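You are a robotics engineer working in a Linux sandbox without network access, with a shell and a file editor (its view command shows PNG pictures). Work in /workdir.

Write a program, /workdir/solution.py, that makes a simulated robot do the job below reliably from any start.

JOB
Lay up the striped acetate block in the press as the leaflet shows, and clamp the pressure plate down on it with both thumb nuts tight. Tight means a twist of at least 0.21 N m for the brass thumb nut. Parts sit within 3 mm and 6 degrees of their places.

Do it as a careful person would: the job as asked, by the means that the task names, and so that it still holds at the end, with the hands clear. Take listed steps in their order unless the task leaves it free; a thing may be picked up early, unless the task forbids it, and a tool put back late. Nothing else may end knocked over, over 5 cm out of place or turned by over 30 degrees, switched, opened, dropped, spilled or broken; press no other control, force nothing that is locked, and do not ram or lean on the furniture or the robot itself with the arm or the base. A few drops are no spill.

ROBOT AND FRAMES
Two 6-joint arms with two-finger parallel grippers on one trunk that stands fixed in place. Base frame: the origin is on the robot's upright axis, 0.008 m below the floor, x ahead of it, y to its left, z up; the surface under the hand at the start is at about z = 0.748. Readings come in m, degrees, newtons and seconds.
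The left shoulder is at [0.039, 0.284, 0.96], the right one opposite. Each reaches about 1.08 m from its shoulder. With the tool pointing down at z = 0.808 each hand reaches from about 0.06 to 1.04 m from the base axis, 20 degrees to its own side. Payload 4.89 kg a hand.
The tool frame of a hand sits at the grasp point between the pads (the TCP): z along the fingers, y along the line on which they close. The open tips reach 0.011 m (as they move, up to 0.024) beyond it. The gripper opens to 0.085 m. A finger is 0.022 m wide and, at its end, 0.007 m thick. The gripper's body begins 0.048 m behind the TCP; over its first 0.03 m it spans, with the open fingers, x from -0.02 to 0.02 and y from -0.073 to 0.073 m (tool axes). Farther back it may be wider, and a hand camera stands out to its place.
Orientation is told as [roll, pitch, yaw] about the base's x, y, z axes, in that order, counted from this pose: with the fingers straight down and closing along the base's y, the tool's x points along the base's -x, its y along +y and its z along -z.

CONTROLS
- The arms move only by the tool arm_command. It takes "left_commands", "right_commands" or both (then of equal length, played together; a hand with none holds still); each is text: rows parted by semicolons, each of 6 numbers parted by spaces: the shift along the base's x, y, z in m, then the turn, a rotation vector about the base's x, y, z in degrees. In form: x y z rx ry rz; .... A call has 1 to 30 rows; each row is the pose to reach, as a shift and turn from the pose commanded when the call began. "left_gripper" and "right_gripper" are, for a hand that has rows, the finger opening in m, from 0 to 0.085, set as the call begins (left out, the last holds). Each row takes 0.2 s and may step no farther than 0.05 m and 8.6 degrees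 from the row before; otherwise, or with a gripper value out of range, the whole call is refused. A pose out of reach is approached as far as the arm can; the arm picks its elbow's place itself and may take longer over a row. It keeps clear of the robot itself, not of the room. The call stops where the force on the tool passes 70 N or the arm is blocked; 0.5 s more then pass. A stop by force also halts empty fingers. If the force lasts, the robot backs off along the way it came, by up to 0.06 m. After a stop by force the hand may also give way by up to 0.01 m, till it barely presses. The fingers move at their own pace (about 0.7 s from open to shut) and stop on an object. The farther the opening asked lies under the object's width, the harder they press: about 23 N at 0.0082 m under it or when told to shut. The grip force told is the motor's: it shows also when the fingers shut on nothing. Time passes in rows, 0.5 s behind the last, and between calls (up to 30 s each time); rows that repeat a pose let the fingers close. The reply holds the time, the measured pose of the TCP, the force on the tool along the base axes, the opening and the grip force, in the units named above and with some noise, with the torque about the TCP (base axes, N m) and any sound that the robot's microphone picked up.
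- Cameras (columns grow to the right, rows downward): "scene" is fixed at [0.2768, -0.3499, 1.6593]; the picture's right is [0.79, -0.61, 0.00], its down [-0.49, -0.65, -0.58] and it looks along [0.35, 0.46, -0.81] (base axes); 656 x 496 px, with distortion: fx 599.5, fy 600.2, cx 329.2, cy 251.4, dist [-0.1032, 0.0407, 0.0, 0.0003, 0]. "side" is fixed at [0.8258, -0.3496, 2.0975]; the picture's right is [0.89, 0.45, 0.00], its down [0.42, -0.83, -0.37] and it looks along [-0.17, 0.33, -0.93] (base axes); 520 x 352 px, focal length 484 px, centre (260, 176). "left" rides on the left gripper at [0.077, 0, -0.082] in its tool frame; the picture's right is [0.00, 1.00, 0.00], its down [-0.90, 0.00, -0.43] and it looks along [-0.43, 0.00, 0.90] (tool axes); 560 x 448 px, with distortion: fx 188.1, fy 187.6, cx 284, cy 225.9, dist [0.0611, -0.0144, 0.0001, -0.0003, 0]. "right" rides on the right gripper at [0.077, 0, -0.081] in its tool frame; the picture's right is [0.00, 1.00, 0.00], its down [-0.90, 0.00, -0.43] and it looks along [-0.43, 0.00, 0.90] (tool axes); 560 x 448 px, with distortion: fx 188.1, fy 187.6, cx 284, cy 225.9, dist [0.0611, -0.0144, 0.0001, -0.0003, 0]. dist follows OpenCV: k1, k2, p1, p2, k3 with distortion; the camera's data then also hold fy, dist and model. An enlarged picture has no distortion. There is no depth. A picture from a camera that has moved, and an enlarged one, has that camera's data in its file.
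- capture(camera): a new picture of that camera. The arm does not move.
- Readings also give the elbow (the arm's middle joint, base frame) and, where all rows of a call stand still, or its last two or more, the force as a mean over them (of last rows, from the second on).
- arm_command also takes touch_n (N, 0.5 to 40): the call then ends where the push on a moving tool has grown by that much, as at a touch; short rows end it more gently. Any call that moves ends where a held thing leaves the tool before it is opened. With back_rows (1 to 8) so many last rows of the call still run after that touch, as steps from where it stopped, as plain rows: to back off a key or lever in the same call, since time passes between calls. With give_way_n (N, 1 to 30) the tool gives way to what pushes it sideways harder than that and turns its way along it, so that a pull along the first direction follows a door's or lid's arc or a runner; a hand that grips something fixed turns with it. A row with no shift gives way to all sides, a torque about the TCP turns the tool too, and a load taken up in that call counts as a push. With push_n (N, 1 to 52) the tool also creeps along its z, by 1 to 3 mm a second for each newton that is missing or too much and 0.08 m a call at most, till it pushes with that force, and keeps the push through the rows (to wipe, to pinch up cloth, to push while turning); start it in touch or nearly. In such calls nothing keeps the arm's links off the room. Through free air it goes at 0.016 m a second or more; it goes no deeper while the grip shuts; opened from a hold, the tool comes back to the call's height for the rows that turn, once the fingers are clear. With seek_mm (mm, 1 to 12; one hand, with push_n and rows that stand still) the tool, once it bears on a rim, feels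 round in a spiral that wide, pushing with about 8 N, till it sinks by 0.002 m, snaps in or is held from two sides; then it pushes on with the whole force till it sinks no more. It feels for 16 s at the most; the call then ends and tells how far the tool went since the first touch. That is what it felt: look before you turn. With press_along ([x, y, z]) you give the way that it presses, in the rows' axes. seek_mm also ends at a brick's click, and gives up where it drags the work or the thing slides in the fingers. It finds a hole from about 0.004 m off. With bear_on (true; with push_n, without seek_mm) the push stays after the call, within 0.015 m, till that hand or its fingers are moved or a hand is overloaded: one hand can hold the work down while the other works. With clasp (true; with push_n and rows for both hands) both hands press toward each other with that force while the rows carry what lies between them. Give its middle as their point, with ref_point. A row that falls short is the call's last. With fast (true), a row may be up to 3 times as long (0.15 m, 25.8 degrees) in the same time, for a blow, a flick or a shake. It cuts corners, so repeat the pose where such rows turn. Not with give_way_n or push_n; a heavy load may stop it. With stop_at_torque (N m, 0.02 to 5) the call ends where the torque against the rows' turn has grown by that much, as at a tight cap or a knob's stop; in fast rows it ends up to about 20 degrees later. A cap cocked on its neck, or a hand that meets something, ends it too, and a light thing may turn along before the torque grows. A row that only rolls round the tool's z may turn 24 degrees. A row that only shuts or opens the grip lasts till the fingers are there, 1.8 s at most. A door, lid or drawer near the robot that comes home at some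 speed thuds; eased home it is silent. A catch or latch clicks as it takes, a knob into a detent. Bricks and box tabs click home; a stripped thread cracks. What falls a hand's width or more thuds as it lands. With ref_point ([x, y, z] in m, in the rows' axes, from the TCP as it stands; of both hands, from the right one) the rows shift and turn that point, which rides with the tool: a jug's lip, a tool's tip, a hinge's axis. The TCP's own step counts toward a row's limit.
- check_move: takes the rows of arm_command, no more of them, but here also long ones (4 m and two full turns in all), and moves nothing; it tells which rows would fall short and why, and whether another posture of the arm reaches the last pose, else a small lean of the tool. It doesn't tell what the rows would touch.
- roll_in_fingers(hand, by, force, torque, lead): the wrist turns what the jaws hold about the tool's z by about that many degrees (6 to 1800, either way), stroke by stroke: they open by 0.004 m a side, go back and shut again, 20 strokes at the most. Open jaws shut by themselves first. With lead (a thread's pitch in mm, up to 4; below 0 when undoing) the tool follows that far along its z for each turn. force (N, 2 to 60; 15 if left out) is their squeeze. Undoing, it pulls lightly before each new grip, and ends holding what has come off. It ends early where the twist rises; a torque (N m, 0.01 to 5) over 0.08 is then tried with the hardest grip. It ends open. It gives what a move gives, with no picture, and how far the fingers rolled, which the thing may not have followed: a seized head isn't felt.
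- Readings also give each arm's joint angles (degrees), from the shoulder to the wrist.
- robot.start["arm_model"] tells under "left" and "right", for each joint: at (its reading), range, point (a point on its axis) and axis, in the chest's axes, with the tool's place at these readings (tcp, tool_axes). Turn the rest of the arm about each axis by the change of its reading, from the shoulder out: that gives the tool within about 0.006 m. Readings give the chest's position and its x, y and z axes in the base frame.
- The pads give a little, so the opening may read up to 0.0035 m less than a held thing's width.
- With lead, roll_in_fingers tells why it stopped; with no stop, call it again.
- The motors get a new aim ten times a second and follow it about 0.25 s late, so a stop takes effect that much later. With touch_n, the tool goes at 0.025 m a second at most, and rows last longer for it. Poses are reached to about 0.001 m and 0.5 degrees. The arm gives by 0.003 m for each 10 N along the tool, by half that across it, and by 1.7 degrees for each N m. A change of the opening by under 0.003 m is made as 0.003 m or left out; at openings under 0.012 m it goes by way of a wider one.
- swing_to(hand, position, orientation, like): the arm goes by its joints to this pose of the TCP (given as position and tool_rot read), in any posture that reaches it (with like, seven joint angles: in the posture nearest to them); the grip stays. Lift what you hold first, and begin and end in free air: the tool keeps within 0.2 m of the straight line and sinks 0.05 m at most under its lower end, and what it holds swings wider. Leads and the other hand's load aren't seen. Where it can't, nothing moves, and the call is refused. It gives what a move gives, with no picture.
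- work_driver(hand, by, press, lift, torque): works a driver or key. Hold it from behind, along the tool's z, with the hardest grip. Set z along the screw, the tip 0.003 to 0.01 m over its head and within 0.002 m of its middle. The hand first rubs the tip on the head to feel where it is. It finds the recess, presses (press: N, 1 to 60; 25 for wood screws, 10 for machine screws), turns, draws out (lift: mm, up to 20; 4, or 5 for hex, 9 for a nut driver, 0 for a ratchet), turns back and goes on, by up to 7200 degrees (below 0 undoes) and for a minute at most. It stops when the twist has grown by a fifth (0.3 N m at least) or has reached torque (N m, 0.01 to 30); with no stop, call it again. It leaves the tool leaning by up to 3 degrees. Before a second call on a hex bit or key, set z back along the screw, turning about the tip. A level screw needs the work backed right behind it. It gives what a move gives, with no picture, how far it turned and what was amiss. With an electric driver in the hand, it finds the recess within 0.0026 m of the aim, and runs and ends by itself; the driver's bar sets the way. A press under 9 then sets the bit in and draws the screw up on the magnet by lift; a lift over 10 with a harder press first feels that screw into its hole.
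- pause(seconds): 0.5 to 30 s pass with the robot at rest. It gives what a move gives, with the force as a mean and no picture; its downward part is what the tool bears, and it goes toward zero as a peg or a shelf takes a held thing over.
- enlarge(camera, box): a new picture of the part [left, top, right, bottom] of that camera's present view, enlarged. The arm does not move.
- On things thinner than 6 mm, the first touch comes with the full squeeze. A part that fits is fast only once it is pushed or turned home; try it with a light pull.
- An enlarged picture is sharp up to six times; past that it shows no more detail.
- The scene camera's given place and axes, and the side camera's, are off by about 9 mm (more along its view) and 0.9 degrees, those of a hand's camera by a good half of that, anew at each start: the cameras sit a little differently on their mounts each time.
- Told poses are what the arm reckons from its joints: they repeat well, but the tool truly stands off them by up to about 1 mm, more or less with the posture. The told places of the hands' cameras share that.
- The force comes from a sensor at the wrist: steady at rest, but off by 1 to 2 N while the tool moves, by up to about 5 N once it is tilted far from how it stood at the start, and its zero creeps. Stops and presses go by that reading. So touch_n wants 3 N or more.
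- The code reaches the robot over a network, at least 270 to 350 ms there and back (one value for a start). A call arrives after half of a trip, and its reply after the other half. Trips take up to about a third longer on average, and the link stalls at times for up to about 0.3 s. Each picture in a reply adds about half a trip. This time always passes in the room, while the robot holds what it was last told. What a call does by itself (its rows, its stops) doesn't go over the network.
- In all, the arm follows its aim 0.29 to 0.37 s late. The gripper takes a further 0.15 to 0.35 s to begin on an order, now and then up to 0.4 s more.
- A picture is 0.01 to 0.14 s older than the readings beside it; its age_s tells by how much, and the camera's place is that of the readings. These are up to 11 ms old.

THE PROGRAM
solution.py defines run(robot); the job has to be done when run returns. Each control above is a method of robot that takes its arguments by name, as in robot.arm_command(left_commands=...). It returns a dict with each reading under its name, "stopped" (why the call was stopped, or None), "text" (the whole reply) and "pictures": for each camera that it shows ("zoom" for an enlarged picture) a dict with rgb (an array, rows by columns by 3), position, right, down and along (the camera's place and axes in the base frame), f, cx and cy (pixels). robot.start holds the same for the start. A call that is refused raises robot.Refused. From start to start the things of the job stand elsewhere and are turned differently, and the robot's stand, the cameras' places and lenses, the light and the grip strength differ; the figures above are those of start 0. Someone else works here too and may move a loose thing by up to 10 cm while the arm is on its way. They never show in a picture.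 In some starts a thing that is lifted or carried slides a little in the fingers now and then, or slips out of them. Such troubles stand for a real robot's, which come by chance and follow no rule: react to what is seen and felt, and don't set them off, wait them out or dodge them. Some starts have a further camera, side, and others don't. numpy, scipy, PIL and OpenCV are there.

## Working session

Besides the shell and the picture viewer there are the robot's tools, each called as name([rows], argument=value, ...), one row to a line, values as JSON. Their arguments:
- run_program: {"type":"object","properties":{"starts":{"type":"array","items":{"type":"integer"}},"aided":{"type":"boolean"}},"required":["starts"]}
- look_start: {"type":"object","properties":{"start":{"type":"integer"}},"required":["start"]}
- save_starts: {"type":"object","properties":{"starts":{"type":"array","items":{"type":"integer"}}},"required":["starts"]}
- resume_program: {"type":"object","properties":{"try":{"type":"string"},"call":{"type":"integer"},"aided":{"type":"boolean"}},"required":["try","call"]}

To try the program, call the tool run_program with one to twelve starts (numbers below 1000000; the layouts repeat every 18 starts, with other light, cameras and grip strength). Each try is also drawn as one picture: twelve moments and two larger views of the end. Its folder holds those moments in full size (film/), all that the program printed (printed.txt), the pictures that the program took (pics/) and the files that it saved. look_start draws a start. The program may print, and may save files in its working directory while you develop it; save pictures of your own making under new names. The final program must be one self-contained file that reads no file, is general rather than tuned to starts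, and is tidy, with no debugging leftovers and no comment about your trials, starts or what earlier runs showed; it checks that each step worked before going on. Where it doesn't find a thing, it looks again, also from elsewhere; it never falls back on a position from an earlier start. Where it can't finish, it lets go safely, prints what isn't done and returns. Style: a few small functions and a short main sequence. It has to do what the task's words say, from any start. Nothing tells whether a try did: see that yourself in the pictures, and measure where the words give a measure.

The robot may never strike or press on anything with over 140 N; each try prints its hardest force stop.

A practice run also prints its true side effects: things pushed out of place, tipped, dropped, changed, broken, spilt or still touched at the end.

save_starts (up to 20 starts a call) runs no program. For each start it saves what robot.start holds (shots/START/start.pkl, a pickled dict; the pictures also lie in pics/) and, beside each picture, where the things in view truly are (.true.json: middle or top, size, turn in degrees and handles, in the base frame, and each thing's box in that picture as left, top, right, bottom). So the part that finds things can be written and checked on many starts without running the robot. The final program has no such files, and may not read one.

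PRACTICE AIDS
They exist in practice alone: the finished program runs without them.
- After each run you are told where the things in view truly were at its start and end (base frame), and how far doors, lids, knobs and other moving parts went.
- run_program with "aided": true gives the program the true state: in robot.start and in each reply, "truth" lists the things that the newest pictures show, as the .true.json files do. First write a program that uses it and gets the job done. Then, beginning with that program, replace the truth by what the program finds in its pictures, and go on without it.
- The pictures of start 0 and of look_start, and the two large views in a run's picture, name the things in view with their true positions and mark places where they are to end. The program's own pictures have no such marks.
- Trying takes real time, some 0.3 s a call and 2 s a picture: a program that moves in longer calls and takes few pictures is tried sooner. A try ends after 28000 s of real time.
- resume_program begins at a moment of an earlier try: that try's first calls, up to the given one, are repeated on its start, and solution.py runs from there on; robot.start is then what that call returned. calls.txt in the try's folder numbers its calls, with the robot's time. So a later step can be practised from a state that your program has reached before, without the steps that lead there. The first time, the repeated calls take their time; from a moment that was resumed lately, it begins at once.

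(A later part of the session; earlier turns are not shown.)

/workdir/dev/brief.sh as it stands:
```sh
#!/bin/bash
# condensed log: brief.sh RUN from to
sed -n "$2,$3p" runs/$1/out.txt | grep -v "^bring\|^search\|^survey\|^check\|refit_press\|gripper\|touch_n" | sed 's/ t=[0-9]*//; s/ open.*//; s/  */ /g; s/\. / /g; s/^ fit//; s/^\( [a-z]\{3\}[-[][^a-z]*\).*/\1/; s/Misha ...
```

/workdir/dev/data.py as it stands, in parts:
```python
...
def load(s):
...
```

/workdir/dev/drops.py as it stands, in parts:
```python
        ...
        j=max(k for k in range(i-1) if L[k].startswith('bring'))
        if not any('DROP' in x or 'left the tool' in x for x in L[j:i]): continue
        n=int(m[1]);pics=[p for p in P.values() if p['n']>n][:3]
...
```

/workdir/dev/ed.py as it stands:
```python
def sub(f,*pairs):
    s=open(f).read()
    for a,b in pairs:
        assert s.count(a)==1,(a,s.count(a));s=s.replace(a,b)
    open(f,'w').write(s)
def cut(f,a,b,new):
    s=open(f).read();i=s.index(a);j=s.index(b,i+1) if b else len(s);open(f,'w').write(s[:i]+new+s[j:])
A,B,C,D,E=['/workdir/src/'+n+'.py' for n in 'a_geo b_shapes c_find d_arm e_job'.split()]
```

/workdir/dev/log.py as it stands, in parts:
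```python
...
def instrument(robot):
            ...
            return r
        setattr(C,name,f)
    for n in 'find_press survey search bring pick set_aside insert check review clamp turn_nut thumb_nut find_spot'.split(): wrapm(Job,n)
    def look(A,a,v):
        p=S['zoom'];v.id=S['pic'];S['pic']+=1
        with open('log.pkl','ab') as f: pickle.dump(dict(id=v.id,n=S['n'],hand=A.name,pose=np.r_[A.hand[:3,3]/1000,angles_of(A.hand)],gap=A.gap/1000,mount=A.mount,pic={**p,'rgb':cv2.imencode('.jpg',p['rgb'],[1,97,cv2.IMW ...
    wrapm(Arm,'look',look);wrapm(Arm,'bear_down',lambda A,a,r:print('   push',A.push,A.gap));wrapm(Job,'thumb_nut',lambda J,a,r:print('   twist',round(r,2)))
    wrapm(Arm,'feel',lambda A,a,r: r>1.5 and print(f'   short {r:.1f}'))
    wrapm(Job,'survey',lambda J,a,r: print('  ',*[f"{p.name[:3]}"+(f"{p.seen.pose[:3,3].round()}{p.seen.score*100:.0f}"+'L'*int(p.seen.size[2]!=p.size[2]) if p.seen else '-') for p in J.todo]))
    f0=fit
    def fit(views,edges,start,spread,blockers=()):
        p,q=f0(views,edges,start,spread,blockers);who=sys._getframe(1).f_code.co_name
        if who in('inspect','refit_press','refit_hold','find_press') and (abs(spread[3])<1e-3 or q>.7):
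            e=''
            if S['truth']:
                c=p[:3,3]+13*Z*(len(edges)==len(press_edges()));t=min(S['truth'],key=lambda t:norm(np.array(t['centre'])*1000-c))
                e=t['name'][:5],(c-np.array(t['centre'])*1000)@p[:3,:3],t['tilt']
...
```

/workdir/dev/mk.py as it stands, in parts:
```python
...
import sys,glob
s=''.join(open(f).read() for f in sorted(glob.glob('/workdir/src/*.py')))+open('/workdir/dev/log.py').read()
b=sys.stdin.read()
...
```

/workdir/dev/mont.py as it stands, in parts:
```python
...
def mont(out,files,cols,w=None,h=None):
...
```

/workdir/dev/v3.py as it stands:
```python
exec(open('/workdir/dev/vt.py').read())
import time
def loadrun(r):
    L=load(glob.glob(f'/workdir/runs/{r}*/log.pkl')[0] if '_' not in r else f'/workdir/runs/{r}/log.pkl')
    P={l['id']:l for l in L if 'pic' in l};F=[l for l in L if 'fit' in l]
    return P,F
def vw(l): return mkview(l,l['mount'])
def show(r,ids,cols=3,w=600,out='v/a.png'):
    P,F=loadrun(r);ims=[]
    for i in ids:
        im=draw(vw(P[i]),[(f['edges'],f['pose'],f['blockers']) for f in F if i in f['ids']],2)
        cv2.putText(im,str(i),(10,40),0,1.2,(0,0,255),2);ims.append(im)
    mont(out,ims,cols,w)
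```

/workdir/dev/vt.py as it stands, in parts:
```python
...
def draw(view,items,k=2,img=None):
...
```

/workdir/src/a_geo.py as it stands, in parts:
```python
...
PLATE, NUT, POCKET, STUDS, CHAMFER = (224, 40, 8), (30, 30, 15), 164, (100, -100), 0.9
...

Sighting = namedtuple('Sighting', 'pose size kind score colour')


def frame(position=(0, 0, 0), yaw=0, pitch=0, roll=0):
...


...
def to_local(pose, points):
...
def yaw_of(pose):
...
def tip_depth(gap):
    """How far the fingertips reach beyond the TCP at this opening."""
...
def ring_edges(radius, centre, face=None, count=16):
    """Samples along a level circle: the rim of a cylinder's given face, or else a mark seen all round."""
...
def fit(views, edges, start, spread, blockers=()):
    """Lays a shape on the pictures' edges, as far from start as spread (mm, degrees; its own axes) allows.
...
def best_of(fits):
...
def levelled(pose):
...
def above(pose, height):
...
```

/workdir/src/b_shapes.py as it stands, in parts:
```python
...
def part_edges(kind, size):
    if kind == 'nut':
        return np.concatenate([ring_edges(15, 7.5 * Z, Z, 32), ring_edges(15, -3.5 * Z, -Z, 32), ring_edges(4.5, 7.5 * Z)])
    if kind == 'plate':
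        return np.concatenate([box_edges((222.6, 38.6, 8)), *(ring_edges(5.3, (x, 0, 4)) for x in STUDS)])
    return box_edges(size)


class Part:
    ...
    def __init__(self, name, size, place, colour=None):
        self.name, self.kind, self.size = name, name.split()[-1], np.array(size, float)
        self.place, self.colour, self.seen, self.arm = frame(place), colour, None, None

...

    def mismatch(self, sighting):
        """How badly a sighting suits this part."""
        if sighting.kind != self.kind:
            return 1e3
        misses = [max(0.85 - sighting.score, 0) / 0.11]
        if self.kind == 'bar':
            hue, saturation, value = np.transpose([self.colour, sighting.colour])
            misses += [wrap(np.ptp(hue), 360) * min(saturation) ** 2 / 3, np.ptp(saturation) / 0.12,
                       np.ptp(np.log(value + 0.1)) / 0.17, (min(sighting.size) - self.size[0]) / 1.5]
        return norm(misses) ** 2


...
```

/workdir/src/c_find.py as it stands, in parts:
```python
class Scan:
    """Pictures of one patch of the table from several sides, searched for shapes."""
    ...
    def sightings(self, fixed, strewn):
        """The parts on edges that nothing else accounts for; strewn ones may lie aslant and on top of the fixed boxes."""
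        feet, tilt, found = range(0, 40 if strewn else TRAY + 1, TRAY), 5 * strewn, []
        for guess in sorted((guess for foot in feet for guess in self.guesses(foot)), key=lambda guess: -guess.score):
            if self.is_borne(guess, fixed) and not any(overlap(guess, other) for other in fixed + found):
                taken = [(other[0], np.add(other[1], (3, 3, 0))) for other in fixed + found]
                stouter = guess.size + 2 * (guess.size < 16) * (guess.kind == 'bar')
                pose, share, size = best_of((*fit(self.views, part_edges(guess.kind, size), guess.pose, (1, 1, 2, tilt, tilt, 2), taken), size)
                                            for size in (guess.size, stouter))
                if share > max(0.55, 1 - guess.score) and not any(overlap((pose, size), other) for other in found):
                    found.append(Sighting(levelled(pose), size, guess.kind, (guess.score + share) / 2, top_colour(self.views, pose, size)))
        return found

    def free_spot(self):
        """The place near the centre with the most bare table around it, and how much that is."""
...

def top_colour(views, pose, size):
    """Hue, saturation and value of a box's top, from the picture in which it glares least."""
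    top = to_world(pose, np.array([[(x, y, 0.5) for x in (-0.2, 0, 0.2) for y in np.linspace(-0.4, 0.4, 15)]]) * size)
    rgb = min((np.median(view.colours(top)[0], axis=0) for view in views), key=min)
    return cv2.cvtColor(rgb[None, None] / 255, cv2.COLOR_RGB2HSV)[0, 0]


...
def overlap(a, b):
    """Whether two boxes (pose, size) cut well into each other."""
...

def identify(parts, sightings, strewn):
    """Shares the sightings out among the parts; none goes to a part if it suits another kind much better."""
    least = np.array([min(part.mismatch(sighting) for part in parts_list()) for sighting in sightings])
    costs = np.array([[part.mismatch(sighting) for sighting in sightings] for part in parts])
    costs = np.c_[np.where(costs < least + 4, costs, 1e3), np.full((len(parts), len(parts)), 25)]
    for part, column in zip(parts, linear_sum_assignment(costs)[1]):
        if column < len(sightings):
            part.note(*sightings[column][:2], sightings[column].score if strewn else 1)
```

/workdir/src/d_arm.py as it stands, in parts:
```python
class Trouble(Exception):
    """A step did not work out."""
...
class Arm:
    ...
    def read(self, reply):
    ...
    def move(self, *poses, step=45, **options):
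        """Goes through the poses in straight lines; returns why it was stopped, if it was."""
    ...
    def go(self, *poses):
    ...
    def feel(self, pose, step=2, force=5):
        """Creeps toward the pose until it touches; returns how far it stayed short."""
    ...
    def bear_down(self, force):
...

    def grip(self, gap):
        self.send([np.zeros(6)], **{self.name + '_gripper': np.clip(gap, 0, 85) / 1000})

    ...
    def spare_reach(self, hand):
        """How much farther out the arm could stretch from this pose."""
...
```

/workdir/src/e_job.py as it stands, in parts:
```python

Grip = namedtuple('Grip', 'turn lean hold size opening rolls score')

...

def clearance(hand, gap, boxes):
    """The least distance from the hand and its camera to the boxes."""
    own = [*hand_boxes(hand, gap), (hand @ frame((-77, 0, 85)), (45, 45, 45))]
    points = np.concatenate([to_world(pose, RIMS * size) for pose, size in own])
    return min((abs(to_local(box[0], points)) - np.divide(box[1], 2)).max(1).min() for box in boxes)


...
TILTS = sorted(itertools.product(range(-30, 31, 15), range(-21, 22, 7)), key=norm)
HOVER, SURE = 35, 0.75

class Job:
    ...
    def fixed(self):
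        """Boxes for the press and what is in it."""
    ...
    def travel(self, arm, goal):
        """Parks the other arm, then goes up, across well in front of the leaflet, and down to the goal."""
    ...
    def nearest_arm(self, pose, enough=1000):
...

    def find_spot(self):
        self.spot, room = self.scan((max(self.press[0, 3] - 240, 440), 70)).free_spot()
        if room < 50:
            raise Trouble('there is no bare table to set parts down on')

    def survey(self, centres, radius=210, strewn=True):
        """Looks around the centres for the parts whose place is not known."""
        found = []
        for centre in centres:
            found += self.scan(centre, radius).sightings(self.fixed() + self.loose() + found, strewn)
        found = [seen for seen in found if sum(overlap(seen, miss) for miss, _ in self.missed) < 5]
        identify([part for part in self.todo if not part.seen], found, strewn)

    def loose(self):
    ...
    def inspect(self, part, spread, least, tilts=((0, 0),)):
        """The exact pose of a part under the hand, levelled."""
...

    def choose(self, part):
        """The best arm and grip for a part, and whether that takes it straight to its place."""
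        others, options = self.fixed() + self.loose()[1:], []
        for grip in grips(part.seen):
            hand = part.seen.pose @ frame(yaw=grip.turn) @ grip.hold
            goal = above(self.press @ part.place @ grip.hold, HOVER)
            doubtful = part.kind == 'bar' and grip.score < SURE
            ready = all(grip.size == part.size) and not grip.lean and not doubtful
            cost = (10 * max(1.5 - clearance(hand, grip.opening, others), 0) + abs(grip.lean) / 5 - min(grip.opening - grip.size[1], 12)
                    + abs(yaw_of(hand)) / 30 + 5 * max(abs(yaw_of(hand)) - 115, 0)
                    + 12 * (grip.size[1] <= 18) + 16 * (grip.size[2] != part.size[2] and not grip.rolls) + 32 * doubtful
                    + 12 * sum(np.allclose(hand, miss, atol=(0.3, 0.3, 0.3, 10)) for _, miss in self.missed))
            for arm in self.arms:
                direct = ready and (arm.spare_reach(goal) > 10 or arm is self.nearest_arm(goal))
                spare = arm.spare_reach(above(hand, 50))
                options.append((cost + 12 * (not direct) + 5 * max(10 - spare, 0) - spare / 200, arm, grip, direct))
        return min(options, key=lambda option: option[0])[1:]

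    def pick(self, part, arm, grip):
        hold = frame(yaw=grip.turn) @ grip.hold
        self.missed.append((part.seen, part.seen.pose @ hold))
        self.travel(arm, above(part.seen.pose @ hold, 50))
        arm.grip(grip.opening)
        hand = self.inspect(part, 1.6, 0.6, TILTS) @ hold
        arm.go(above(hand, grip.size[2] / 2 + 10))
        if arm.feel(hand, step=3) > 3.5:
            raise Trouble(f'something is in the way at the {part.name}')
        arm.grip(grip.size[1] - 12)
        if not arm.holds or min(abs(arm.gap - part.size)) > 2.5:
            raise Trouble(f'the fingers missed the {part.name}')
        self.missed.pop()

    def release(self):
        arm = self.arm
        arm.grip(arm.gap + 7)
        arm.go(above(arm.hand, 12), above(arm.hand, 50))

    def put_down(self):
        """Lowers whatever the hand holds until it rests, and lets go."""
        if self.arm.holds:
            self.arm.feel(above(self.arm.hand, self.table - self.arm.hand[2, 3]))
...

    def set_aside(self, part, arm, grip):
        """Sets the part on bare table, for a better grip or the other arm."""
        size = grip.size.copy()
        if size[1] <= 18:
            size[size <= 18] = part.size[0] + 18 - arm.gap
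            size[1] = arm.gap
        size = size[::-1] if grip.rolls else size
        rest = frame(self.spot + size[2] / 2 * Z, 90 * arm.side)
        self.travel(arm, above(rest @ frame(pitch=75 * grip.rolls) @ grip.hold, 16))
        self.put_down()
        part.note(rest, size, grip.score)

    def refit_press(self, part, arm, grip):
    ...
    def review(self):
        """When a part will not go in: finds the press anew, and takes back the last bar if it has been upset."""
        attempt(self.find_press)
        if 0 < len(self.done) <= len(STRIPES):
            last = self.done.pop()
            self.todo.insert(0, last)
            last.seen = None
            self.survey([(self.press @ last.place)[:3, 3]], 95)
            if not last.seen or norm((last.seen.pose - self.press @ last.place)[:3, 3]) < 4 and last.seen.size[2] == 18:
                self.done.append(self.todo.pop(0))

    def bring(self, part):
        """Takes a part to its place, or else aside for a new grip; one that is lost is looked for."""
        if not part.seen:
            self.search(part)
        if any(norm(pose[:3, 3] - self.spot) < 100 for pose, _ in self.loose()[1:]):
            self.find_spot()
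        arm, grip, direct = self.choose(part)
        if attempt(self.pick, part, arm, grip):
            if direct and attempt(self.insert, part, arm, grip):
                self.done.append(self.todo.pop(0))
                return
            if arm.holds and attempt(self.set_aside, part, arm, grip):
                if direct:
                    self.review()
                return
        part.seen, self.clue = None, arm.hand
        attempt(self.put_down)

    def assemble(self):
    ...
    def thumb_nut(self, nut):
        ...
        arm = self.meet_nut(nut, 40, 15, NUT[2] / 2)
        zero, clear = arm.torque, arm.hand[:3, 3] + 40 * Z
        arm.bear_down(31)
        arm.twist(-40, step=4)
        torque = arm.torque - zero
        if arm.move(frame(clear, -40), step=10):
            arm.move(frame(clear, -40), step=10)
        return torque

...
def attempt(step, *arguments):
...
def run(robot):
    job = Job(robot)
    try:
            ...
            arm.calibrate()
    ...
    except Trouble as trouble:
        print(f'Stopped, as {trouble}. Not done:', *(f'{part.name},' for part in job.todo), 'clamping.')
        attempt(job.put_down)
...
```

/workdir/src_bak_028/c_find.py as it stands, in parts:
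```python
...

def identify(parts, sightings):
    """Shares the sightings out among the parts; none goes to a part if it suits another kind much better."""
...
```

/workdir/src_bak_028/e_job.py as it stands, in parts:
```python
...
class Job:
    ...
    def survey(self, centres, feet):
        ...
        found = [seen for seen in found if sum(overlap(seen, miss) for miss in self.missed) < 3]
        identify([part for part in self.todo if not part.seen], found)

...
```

```bash
cd /workdir && cat > dev/story.py <<'E'
# one token per event: story.py RUN [from_line to_line]
import sys,re
L=open(f'/workdir/runs/{sys.argv[1]}/out.txt').read().split('\n');a,b=map(int,sys.argv[2:4] or (0,len(L)));o=[];name=None
for i,l in list(enumerate(L,1))[a:b]:
    w=l.split()
    if not w: continue
    if w[0]=='bring' and w[3]!=name: name=w[3];o.append(f'\n{i}:{name[:3]}')
    if w[0]=='pick': o.append('p'+('x' if float(w[-1][4:])<30 else '')+{'0':'','-':'<','2':'>'}[w[-2][4]])
    if w[0]=='Mishap:' and 'purpose' not in l: o.append('!'+next((k for k in('way','missed','slipped','go into','where','left the','reach','tight','seen','force') if k in l),l[8:40]).replace(' ',''))
    if w[0]=='twist': o.append(w[1][1:])
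    if w[0] in('The','Stopped,','Traceback'): o.append(l[:60])
    o+={'DROP':['D'],'survey':['s'],'set_aside':['a'],'insert':['i'],'review':['R'],'find_spot':['f'],'clamp':['\nclamp']}.get(w[0],[])
print(re.sub(r' (?=[a-zDR]\b)','',' '.join(o)))
E
for s in 6 7 8; do python3 dev/story.py 029_start$s | tr '\n' ' '; echo; echo; done;  for s in 3 15; do python3 dev/story.py 029_start$s | cut -c1-200 | tr '\n' ' '| cut -c1-1100; echo;echo; done
```

```text
fs  6:blapapi  24:crepiDss pxapi  53:bropaDssp<api  82:orapiDss pxap<api  121:teapaDss px !wheress px !wheress px< !wheress px>ap<api  190:redpiDss pxap<api  227:yelpiD !reachss pxap<api  264:redpiDss pxap<api  301:teapi  312:orapi  322:bropiDssp<a !leftthess pxap<api  370:crepaDssp<api  399:blapapi  415:prepiDssp !wayssp !wayssp> !wayssp< !wayssp !waysssssss Stopped, as the pressure plate is not to be seen. Not done:  

fs  6:blapi  16:crepiDssp<api  51:bropiDss pxap<api  87:orapiDsspi  110:teapi  121:redpiDss px !missedssp<api  161:yelpi  173:redpiDssp<api  206:teapi  218:orapiDsspi  241:bropi  251:crepiDss pxap<api  288:blapiDsspi  309:presssspiDssp !wheressp !wheressp !wheressp !wheressp !wheresssssss Stopped, as the pressure plate is not to be seen. Not done:  

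fs  6:blapi  17:crepi  28:bropiDss px !wheress px< !wheress px>ap<api  92:orapiDsspi  115:teapi  126:redpiDssss px<ap< !wheressp<api  181:yelpiDsspi  204:redpiDss pxap<api  241:tea pxaDssp<api  274:orapi  285:bropi  296:crepiDsssp !missedss px !wheressp !missedssssssssss Stopped, as the cream bar is not to be seen. Not done: cream 

fs  6:blapi  16:crepi  26:bropiDssp !wheressp< !missedssp> !wheresspa !leftthess pxapi  113:orapiDss pxap<a !leftthess pxap<api  168:teapiDsspi  190:redpiDsspi  213:yelpi  225:redpiDss pxap<api  261:teapi  272:orapiDsspi  294:bropiDsspi  326:crepi !gointoaDss pxap<api  397:blapi !gointoaRspiDss pxap<api !gointoaRspi !gointoaRspi !gointoaRspi !gointoa !leftthesspi !gointoaRspi !gointoaRspi !gointoaRspi !gointoaRspi !gointoaRspi !gointoaRspi !gointoa !leftthessp<api ! 892:crefpi  916:blapi !gointoaRspi !gointoaRspi !gointoaRspi !leftthess pxap<api !gointoaRspi !gointoaRspi !gointoaRs  1140:crefpi  1164:blapi !gointoaRs  1197:crefpi  1221:blapi !gointoaRspi !gointoaRspi !gointoaRspi !gointoaRspi !gointoaRs  1386:crefpi  1410:blapi !gointoaRspi !gointoaRspi !gointoa !leftthesspi !gointoaRspi !gointoaRspi !gointoa !leftthessp<api !leftthessp<api !gointoa !leftthe Stopped, as the black bar could not be put in its place. 


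fs  6:blapaDss pxap<api  43:crepiDss pxap<api  80:bropaDss pxap<api  118:orapiDssp<api  147:teapiDssp !wheressssp< !wheressp>a pxapi  214:redpiDss px !waysspi  249:yelpiDss pxapi  279:redpiDss pxapi  308:teapiDssp<api  337:orapiDssp<api  369:bropiDsspi  398:crepiDss pxap<api  438:blapiDss pxapi !gointoaRs  490:crefpi  514:blapi !gointoaRs  547:crefpa pxapi !gointoaRs  595:brofpa pxap<api  628:crepi  638:blapi  647:prepiDsspi  671:thup<aDsspip<aDsspi  clamp .15 .15 .05 .11 .07 .17 .11 .11 .13 .13 .11 .07 .05 .13 .17 .15 .0 .01 .1 .12 .03 .13 .14 0.01 .01 0.01 .12 .16 !tightR !seen  clamp .01 .14 .11 .14 .01 .13 .08 .05 .01 .13 0.11 .09 .02 .11 .16 .1 .11 .14 .07 .17 0.01 .12 .19 .12 .04 .11 .08 .12 0.01 .11 .09 .09 .03 .16 .01 .13 0.03 .11 .01 .11 .02 .16 0.02 .18 .0 .09 .1 .1 . 
```

```bash
cd /workdir && f(){ echo == $1; bash dev/brief.sh 029_start$1 $2 $3 | cut -c1-105; }; f 6 420 445; f 7 322 345; f 8 303 345; f 3 298 345
```

```text
== 6
DROP pressure plate [767.7 113.8 837.5 2.7 -2.7 -52.9] [('aceta', [828.0, 114.0, 760.0], 0), ('press', [7
 pre[748 103 738.]71 
 pre[749 103 739.]70 
pick #929 pressure plate left turn0 lean0
 inspect pic181 q=0.90 [-0.4 0.3 -0.7 -0 0 -0.3] press [-0.1 -0.3 1 ] 0
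 short 11.4
Mishap: something is in the way at the pressure plate.
 pre[749 104 739.]73 
 pre[748 103 738.]69 
pick #956 pressure plate left turn0 lean0
 inspect pic188 q=0.88 [-0.4 0.2 0.3 -0 0 -0.1] press [-0.1 -0.7 0.9] 0
 short 11.1
Mishap: something is in the way at the pressure plate.
== 7
insert #736 pressure plate left turn0 lean0
DROP pressure plate [650 67.3 841.3 5.3 2 -90.8] [('aceta', [677.0, 68.0, 764.0], 0), ('press', [626.0, 6
 pre[624 68 753.]62 
 pre[624 68 752.]61 
pick #761 pressure plate left turn180 lean0
 inspect pic157 q=0.49 [ 1.1 -0.7 -1.2 0 -0 0.1] press [-0.2 -2.8 0.3] 32
Mishap: the pressure plate is not where it should be.
 pre[624 68 753.]64 
 pre[623 68 753.]62 
pick #786 pressure plate left turn0 lean0
 inspect pic164 q=0.45 [ 0.3 -0.1 -2.7 0 0 0.1] press [-0.6 -2.7 -0.6] 32
Mishap: the pressure plate is not where it should be.
== 8
 cre- 
 cre[596 96 774.]53 
 cre[596 96 771.]70 
pick #682 cream bar left turn0 lean0
 inspect pic144 q=0.34 [ 1.7 0.2 0.6 0 0 -0.1] cream [ 1.4 -0.1 -0.1] 90
 inspect pic144 q=0.80 [ 3.2 0.3 0.1 2.3 -1.1 0.3] cream [ 3 -0.1 -0.6] 90
Mishap: the fingers missed the cream bar.
 short 46.8
 cre[766 205 766.]56 
 cre[768 207 763.]51 
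pick #711 cream bar left turn90 lean0
 inspect pic151 q=0.41 [ 2.9 -0.7 0.7 0 -0 0.3] press [120.3 9 -4.5] 0
 inspect pic151 q=0.72 [ 1.2 -1.3 0.3 -2.9 0.2 3.2] press [116.5 7.3 23.3] 0
Mishap: the cream bar is not where it should be.
 cre[592 91 776.]60L 
 cre[593 90 771.]67 
pick #736 cream bar left turn0 lean0
 inspect pic158 q=0.40 [ 2 0.8 2.7 0 -0 -1 ] cream [ 1.8 -0 1.5] 90
 inspect pic158 q=0.89 [ 3.3 0.5 0.4 1.9 -4.7 0.2] cream [ 3.1 -0.5 -0.9] 90
Mishap: the fingers missed the cream bar.
 cre[767 205 766.]60 
 cre- 
== 3
insert #655 brown bar left turn180 lean0
DROP brown bar [548.7 234.6 850.5 0.9 -11.3 22.4] [('brown', [724.0, 73.0, 769.0], 0), ('brown', [546.0, 
 bro[545 200 752.]85 
 bro[545 201 751.]78 
pick #680 brown bar left turn0 lean0
 inspect pic144 q=0.63 [-1.1 -1 0.2 -0 -0 -0.1] brown [-1.3 -0.1 -1.3] 90
insert #687 brown bar left turn0 lean0
 refit_hold pic146 q=0.75 [-1 -0 1.7 -0 0.1 0.1] brown [-1.2 -0.1 0.1] 90
 short 14.7
 refit_hold pic147 q=0.78 [-0.9 0.1 1.5 -0 0.1 0.1] brown [-1.7 -0.6 0.3] 90
 short 14.8
 refit_hold pic148 q=0.73 [-0.5 0 2 -0 0.1 0.1] brown [-0.9 -0.3 1 ] 90
 short 14.6
 refit_hold pic149 q=0.73 [-0.4 0.1 1.6 -0 0.1 0.1] brown [-0.7 -0.2 0.5] 90
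 short 3.7
 inspect pic150 q=0.43 [ 0.1 0.1 0 0 -0 0 ] brown [ 1.5 -0.1 1.3] 90
pick #715 cream bar right turn0 lean0
 inspect pic151 q=0.88 [ 1 0.5 1.2 0 -0 -0.3] cream [0.1 0.8 0.8] 0
insert #723 cream bar right turn0 lean0
 refit_hold pic153 q=0.72 [-0.3 -0 -1.3 0 -0 -0 ] cream [-2.4 -0.1 2 ] 2
 short 16.4
 refit_hold pic154 q=0.72 [-1 0.1 -0.3 0 0.1 -0 ] cream [-2.4 0.6 3.7] 3
 short 17.2
 refit_hold pic155 q=0.72 [-0.5 0 -1.2 0 0 -0 ] cream [-2.3 0.3 1.8] 2
 short 15.4
 refit_hold pic156 q=0.72 [-0.4 0.1 -1.7 0 0 -0 ] cream [-1.9 0.3 1.8] 2
 short 15.4
 refit_hold pic157 q=0.72 [-0.4 0.1 -1.4 0 0 -0 ] cream [-2.6 0.3 2.2] 2
```

```bash
cd /workdir && sed -n 671,745p runs/029_start15/out.txt | grep "DROP\|inspect\|short\|^pick" | sed 's/  */ /g' | cut -c1-130; grep -h "fit inspect" runs/029_start6/out.txt | sed -n 1,1p >/dev/null; sed -n 128,165p runs/029_start6/out.txt | grep "inspect\|tea\[" | cut -c1-90;  sed -n 36,70p runs/029_start8/out.txt | grep "inspect" | cut -c1-100
```

```text
pick #1420 t=3044 thumb nut right turn0 lean-20 open42.0
 fit inspect pic286 q=0.92 [ 0.9 1.9 2.4 0. -0. -0. ] brass [ 8. -79.7 -1.8] 0
DROP thumb nut [677.9 -38.4 834.1 -3.6 -31.5 -37.7] [('brass', [931.0, -71.0, 743.0], 0)]
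pick #1453 t=3121 thumb nut left turn0 lean0 open42.0
 fit inspect pic293 q=0.74 [ 3.1 1.3 -0.6 -0. 0. 0. ] brass [-251.8 -101.4 -10.5] 0
 fit inspect pic296 q=0.52 [-1.8 0.2 -1.4 -0. -0. -0. ] black [22.9 0.3 30. ] 180
pick #1473 t=3162 thumb nut right turn0 lean-20 open42.0
 fit inspect pic297 q=0.94 [ 1.2 1.2 2.2 0. -0. 0. ] brass [ 0.1 -0.4 -1.8] 0
DROP thumb nut [470. 118.1 834.1 7.3 -9.7 -90. ] [('brass', [495.0, 194.0, 738.0], 180)]
pick #1507 t=3243 thumb nut left turn0 lean0 open42.0
 fit inspect pic304 q=0.68 [ 0.6 1. -0.7 -0. 0. -0. ] brass [ 0.6 -0.1 -5.8] 180
 fit inspect pic307 q=0.35 [-1.3 -0.2 -0.8 0. -0. -0. ] brass [-1.6 -0.9 -5.5] 180
   tea[725. -34. 743.]74 red[810. -76. 747.]100 yel[707. 299. 748.]100 red[712. 418. 747.]
   tea[725. -34. 743.]73 red[810. -76. 747.]100 yel[707. 299. 748.]100 red[712. 418. 747.]
   fit inspect pic63 q=0.39 [ 2.2 -1.8 -1.  -0.   0.   0.4] teal  [ 2.9 -2.6 -3.8] 84
   tea[725. -34. 742.]74 red[810. -76. 747.]100 yel[707. 299. 748.]100 red[712. 418. 747.]
   tea[725. -34. 744.]69 red[810. -76. 747.]100 yel[707. 299. 748.]100 red[712. 418. 747.]
   fit inspect pic70 q=0.33 [ 2.  -1.4  0.4  0.  -0.   0.8] teal  [ 2.5 -2.1 -1.9] 84
   fit inspect pic70 q=0.70 [ -1.   -1.2   0.6   2.4 -10.8   2.8] teal  [-1.4 -1.  -1.6] 8
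   tea[726. -34. 743.]73 red[810. -76. 747.]100 yel[707. 299. 748.]100 red[712. 418. 747.]
   tea[725. -33. 744.]68 red[810. -76. 747.]100 yel[707. 299. 748.]100 red[712. 418. 747.]
   fit inspect pic77 q=0.37 [ 3.  -2.9 -2.9 -0.   0.   1. ] teal  [ 3.2 -3.3 -5.1] 84
   tea[725. -34. 743.]70 red[810. -76. 747.]100 yel[707. 299. 748.]100 red[712. 418. 747.]
   tea[725. -34. 743.]71 red[810. -76. 747.]100 yel[707. 299. 748.]100 red[712. 418. 747.]
   fit inspect pic84 q=0.50 [-3.7 -0.1  0.2 -0.  -0.  -0.5] teal  [-3.2 -0.9 -2.3] 84
   fit inspect pic84 q=0.78 [-1.3 -0.3 -0.9  1.   9.  -0. ] teal  [ 0.4 -1.1 -3.1] 84
   fit inspect pic84 q=0.72 [-0.8  0.  -0.3  2.4 14.9 -0.9] teal  [ 1.1 -0.5 -2.5] 84
   fit inspect pic29 q=0.43 [-2.4 -0.4 -0.3 -0.  -0.  -1.3] brown [-2.4 -0.4 -2. ] 85
   fit inspect pic29 q=0.73 [ 0.2  0.1  1.1  4.8 -5.9  1.2] brown [-0.3  0.5 -0.5] 85
   fit inspect pic29 q=0.71 [-0.2  1.1 -0.1 -2.   7.7 -0.1] brown [-0.9  1.2 -1.7] 85
   fit inspect pic29 q=0.71 [-0.1  0.7  0.3  7.   7.4  3.9] brown [-0.7  1.1 -1.4] 85
   fit inspect pic29 q=0.74 [ 0.   0.4  0.5 12.9  6.6  4.9] brown [-0.7  0.8 -1.2] 85
   fit inspect pic36 q=0.42 [-2.1 -0.8 -1.  -0.  -0.  -1.4] brown [-2.2 -0.8 -2.2] 85
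   fit inspect pic36 q=0.70 [ 0.3 -0.3  0.1  0.9 -7.3  0.8] brown [-0.3 -0.1 -0.9] 85
   fit inspect pic36 q=0.71 [-0.2  0.3 -0.7  2.1  5.8  2. ] brown [-0.7  0.5 -1.8] 85
   fit inspect pic36 q=0.70 [ 0.3  0.2  0.1 13.4  5.7  4.5] brown [-0.3  0.4 -1. ] 85
   fit inspect pic43 q=0.52 [-1.9  0.7 -0.3  0.  -0.  -1.1] brown [-2.  -0.5  0.1] 85
   fit inspect pic43 q=0.78 [  0.3   0.3   0.7  -1.6 -17.8  -0.1] brown [ 0.6 -0.8  1.1] 85
   fit inspect pic43 q=0.80 [ 0.3  0.7  0.2 -0.7 -4.5 -0.8] brown [ 0.3 -0.4  0.6] 85
```

```bash
cd /workdir && python3 - <<'E'
exec(open('/workdir/dev/v3.py').read())
P,F=loadrun('029_start15');ims=[]
e=np.concatenate([ring_edges(15,3.5*Z,Z,32),ring_edges(15,-7.5*Z,-Z,32),ring_edges(4.5,7.5*Z),ring_edges(8,7.5*Z)])
for i in (286,293,304):
    f=[f for f in F if i in f['ids']][0];v=vw(P[i]);p,q=fit([v],e,above(f['pose'],3),(1,1,2,0,0,0));print(i,f['q'],q,p[:3,3]);ims.append(draw(v,[(e,p)]))
mont('v/a.png',ims,3,480)
E
```

```text
286 0.9166666666666666 0.5351636906464894 [ 938.86 -150.68  745.44]
293 0.7447295420699649 0.6811899766325951 [ 679.78 -172.87  735.64]
304 0.6765485521819855 0.6083646267652512 [495.78 193.86 735.84]
```

View /workdir/v/a.png

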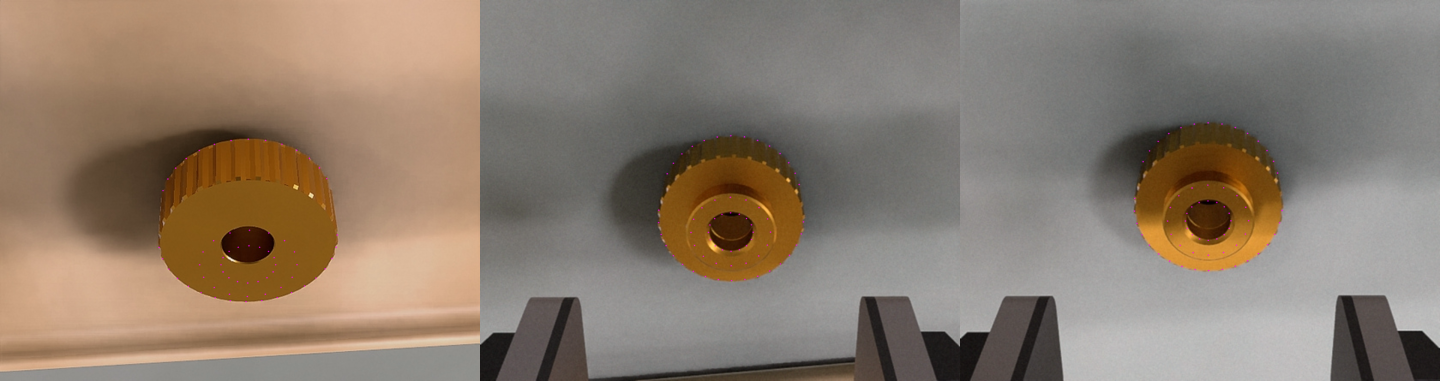

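```bash
cd /workdir && cat > dev/t_nut.py <<'E'
exec(open('/workdir/dev/v3.py').read())
import os
if not os.path.exists('data3/nuts.dat'):
    out=[]
    for r in sorted(glob.glob('runs/02[0349]_*/log.pkl')+glob.glob('runs/017_*/log.pkl')):
        P,F=loadrun(r[5:-8])
        out+=[(r[5:-8],P[f['ids'][0]],f) for f in F if f['fit']=='inspect' and len(f['edges'])==80 and f['spread'][0]>1 and f['q']>.5 and not f['spread'][3]]
    pickle.dump(out,open('data3/nuts.dat','wb'))
for r,p,f in pickle.load(open('data3/nuts.dat','rb')):
    v=vw(p);disc=part_edges('nut',NUT)[:64];o=[]
    for h in (7.5,11.5,12.5):
        e=np.concatenate([disc,ring_edges(4.5,h*Z)]);o.append(fit([v],e,f['pose'],(1.6,1.6,1.6,0,0,0))[1])
    print(r[:3]+r[9:],*[round(100*x) for x in o],end=' | ')
E
python3 dev/t_nut.py
```

```text
01740 98 70 70 | 01740 96 69 65 | 0200 94 67 65 | 0200 94 69 68 | 02012 88 65 65 | 02012 97 68 68 | 02012 87 64 64 | 02012 93 65 59 | 02013 92 67 67 | 02013 96 69 69 | 02013 92 67 67 | 02013 93 68 66 | 02015 92 67 71 | 0202 94 71 69 | 0202 98 71 69 | 02037 98 72 65 | 02037 93 64 62 | 02037 96 71 67 | 0205 88 67 67 | 0205 95 66 64 | 0205 88 67 67 | 0205 95 66 64 | 0239 87 64 66 | 0239 92 63 63 | 0239 87 64 66 | 0239 94 65 65 | 02410 94 69 67 | 02410 63 86 59 | 02410 92 69 67 | 02410 96 72 71 | 02410 98 70 69 | 02410 98 67 65 | 02915 92 67 71 | 02915 76 91 68 | 02915 92 67 71 | 02915 68 81 65 | 
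```

```bash
cd /workdir && python3 - <<'E'
exec(open('dev/ed.py').read())
sub(B,("""    if kind == 'nut':
        return np.concatenate([ring_edges(15, 7.5 * Z, Z, 32), ring_edges(15, -3.5 * Z, -Z, 32), ring_edges(4.5, 7.5 * Z)])
""","""    if 'nut' in kind:
        top = 3.5 if kind == UPTURNED else 7.5
        return np.concatenate([ring_edges(15, top * Z, Z, 32), ring_edges(15, (top - 11) * Z, -Z, 32), ring_edges(4.5, 7.5 * Z)])
"""),("if sighting.kind != self.kind:","if self.kind not in sighting.kind:"))
cut(B,"        self.place, self.colour, self.seen","    def mismatch",'''        self.place, self.colour = frame(place), colour
        self.seen, self.sure, self.arm = None, True, None

    def note(self, pose, size=None, kind=None):
        """Remembers where the part is; a rough size tells which way up a bar is."""
        size = self.size if size is None else np.sort(self.size)[np.argsort(np.argsort(size))]
        self.seen = Sighting(pose, size, kind or self.kind, 1, self.colour)

''')
sub(A,("\nSighting = ","UPTURNED = 'upturned nut'\n\nSighting = "))
sub(C,("def identify(parts, sightings, strewn):","def identify(parts, sightings):"),("part.note(*sightings[column][:2], sightings[column].score if strewn else 1)","part.note(*sightings[column][:3])"))
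cut(C,"                stouter = guess.size","        return found\n\n    def free",'''                pose, share, like = best_of((*fit(self.views, part_edges(like.kind, like.size), like.pose, (1, 1, 2, tilt, tilt, 2), taken), like)
                                            for like in look_alikes(guess, strewn))
                seen = Sighting(levelled(pose), like.size, like.kind, (guess.score + share) / 2, top_colour(self.views, pose, like.size))
                if share > 0.55 and seen.score > 0.5 and not any(overlap(seen, other) for other in found):
                    found.append(seen)
''')
sub(C,("def top_colour(","""def look_alikes(guess, strewn):
    yield guess
    if guess.kind == 'bar':
        yield guess._replace(size=guess.size + 2 * (guess.size < 16))
    if guess.kind == 'nut' and strewn:
        yield from (guess._replace(kind=UPTURNED, pose=above(guess.pose, height)) for height in (0, 4))


def top_colour("""))
sub(E,("if not part.seen], found, strewn)","if not part.seen], found)"),("HOVER, SURE = 35, 0.75","HOVER, ROLL = 35, 80"))
cut(E,"Grip = namedtuple","def clearance",'''Grip = namedtuple('Grip', 'turn lean hold size opening gauges rolls')


def grips(part):
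    """Ways to take a part, turned so that the jaws close along its y; hold is the hand's pose on it.

    A grip across a bar gauges which way up it is; a leaning one can roll a fallen part upright."""
    turns = range(0, 360, {'bar': 90, 'plate': 180, 'nut': 30}[part.kind])
    for turn, lean, spare in itertools.product(turns, (0, -20, 20), (8, 5) if part.kind == 'bar' else (12, 6)):
        size = part.seen.size[[1, 0, 2]] if turn % 180 else part.seen.size
        tips = (size[0] / 2 - 12.5) * X - 3 * Z * (not part.sure) if size[1] == 50 else -3 * Z
        yield Grip(turn, lean, frame(tips, pitch=lean) @ frame(tip_depth(size[1]) * Z), size, max(size[1], 18) + spare,
                   size[1] <= 18, lean < 0 and (size[0] == 18 or part.seen.kind == UPTURNED))


''')
cut(E,"    def choose(","    def release",'''    def choose(self, part):
        """The best arm and grip for a part, and whether that takes it straight to its place."""
        others, options = self.fixed() + self.loose()[1:], []
        fallen = part.seen.size[2] != part.size[2] or part.seen.kind == UPTURNED
        doubtful = part.kind == 'bar' and not part.sure
        for grip in grips(part):
            hand = part.seen.pose @ frame(yaw=grip.turn) @ grip.hold
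            goal = above(self.press @ part.place @ grip.hold, HOVER)
            cost = (10 * max(1.5 - clearance(hand, grip.opening, others), 0) - min(grip.opening - grip.size[1], 12)
                    + abs(grip.lean) / 5 + abs(yaw_of(hand)) / 30 + 5 * max(abs(yaw_of(hand)) - 115, 0)
                    + (12 if grip.gauges else 32 * doubtful) + 16 * (fallen and not grip.rolls)
                    + 12 * sum(np.allclose(hand, miss, atol=(0.3, 0.3, 0.3, 10)) for _, miss in self.missed))
            for arm in self.arms:
                reaches = arm.spare_reach(goal) > 10 or arm is self.nearest_arm(goal)
                direct = reaches and not (fallen or doubtful or grip.lean or grip.gauges)
                spare = arm.spare_reach(above(hand, 50))
                options.append((cost + 12 * (not direct) + 5 * max(10 - spare, 0) - spare / 200, arm, grip, direct))
        return min(options, key=lambda option: option[0])[1:]

    def pick(self, part, arm, grip):
        hold, pose = frame(yaw=grip.turn) @ grip.hold, part.seen.pose
        self.missed.append((part.seen, pose @ hold))
        self.travel(arm, above(pose @ hold, 50))
        arm.grip(grip.opening)
        try:
            pose = self.inspect(part, 1.6, 0.6, TILTS)
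        except Trouble:
            if self.misses(part.seen) < 2:
                raise
        arm.go(above(pose @ hold, grip.size[2] / 2 + 10))
        if arm.feel(pose @ hold, step=3) > (3.5 if part.sure else grip.size[2] / 2 + 3):
            raise Trouble(f'something is in the way at the {part.name}')
        arm.grip(grip.size[1] - 12)
        if not arm.holds or min(abs(arm.gap - part.size)) > 2.5:
            raise Trouble(f'the fingers missed the {part.name}')
        self.missed.pop()

    def draw_out(self, plate):
        """Slides the plate away from the side of the press with the fingertips, to make room for a grip."""
        pose, arm = plate.seen.pose, self.nearest_arm(plate.seen.pose)
        side = to_local(self.press, pose[:3, 3])[1]
        if abs(side) > 35:
            self.travel(arm, above(pose, 60))
            arm.grip(15)
            arm.feel(above(pose, 15))
            arm.bear_down(20)
            arm.move(frame(25 * np.sign(side) * self.press[:3, 1]) @ arm.hand, step=2)
            arm.let_up()

''')
sub(D,("    def grip(self, gap):","""    def let_up(self):
        clear = above(self.hand, 40)
        if self.move(clear, step=10):
            self.move(clear, step=10)

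    def grip(self, gap):"""))
sub(E,("zero, clear = arm.torque, arm.hand[:3, 3] + 40 * Z","zero = arm.torque"),("""        if arm.move(frame(clear, -40), step=10):
            arm.move(frame(clear, -40), step=10)
""","        arm.let_up()\n"),
("""        found = [seen for seen in found if sum(overlap(seen, miss) for miss, _ in self.missed) < 5]
        identify([part for part in self.todo if not part.seen], found)
""","""        identify([part for part in self.todo if not part.seen], [seen for seen in found if self.misses(seen) < 5])

    def misses(self, seen):
        return sum(overlap(seen, miss) for miss, _ in self.missed)
"""),("""        part.seen, self.clue = None, arm.hand
        attempt(self.put_down)
""","""        self.clue = arm.hand
        attempt(self.put_down)
        if part.kind == 'plate' and self.misses(part.seen) > 1:
            attempt(self.draw_out, part)
        part.seen, part.sure = None, False
"""),("            last.seen = None\n","            last.seen, last.sure = None, False\n"),
("""        self.travel(arm, above(rest @ frame(pitch=75 * grip.rolls) @ grip.hold, 16))
        self.put_down()
        part.note(rest, size, grip.score)
""","""        over = above(rest @ frame(pitch=ROLL * grip.rolls) @ grip.hold, 20)
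        self.travel(arm, over)
        if grip.rolls and part.kind == 'nut':
            self.roll_again(arm, grip, over)
        self.put_down()
        part.note(rest, size, None if grip.rolls else part.seen.kind)
        part.sure = part.sure or grip.gauges

    def roll_again(self, arm, grip, over):
        """Stands the half-turned nut on its rim, swings the open fingers back around it, and rolls it on."""
        arm.feel(above(over, -25))
        arm.grip(arm.gap + 4)
        swing = [arm.hand @ np.linalg.inv(grip.hold) @ frame(pitch=-pitch) @ grip.hold for pitch in range(0, 91, 10)]
        arm.go(*swing)
        arm.grip(grip.size[1] - 12)
        arm.go(*(above(pose, 10) for pose in swing[:0:-1]))
"""))
sub('dev/log.py',("{p.seen.score*100:.0f}","{p.seen.kind[0]}"))
E
python3 - <<'E'
exec(open('/workdir/dev/v3.py').read())
P,F=loadrun('029_start15');s=pickle.load(open('runs/029_start15/state1420.pkl','rb'))['st']
for ids,c,h in(((287,288,289),(680,-173),104),((290,291,292),(680,-173),104),((298,299,300),(496,194),104),((301,302,303),(496,194),104),((11,12,13),(935,-110),104)):
    print([(x.kind,x.pose[:3,3].round(),round(x.score,2)) for x in Scan([vw(P[i]) for i in ids],np.r_[c,s['table']],h).sightings([],True) if 'nut' in x.kind])
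E
```

```text
[('nut', array([ 675., -173.,  734.]), np.float64(0.7))]
[('nut', array([ 676., -174.,  733.]), np.float64(0.63))]
[('nut', array([494., 193., 734.]), np.float64(0.7))]
[('nut', array([495., 193., 733.]), np.float64(0.63))]
[('nut', array([ 938., -153.,  738.]), np.float64(0.78)), ('nut', array([930., -73., 739.]), np.float64(0.78))]  File "<stdin>", line 127
    ""","""        over = above(rest @ frame(pitch=ROLL * grip.rolls) @ grip.hold, 20)
        ^^^^^^^^^^^^^^^^^^^^^^^^^^^^^^^^^^^^^^^^^^^^^^^^^^^^^^^^^^^^^^^^^^^^^^^^^^^^^^
SyntaxError: invalid syntax. Perhaps you forgot a comma?
```

```bash
cd /workdir && d=$(ls -dt /tmp/bash_jobs.*/* | sed -n 2p); ls $d; grep -l "roll_again" /tmp/bash_jobs.*/*/* 2>/dev/null | head
```

```text
data
data2
data3
dev
pics
runs
shots
solution.py
src
src_bak_028
start0
v
```

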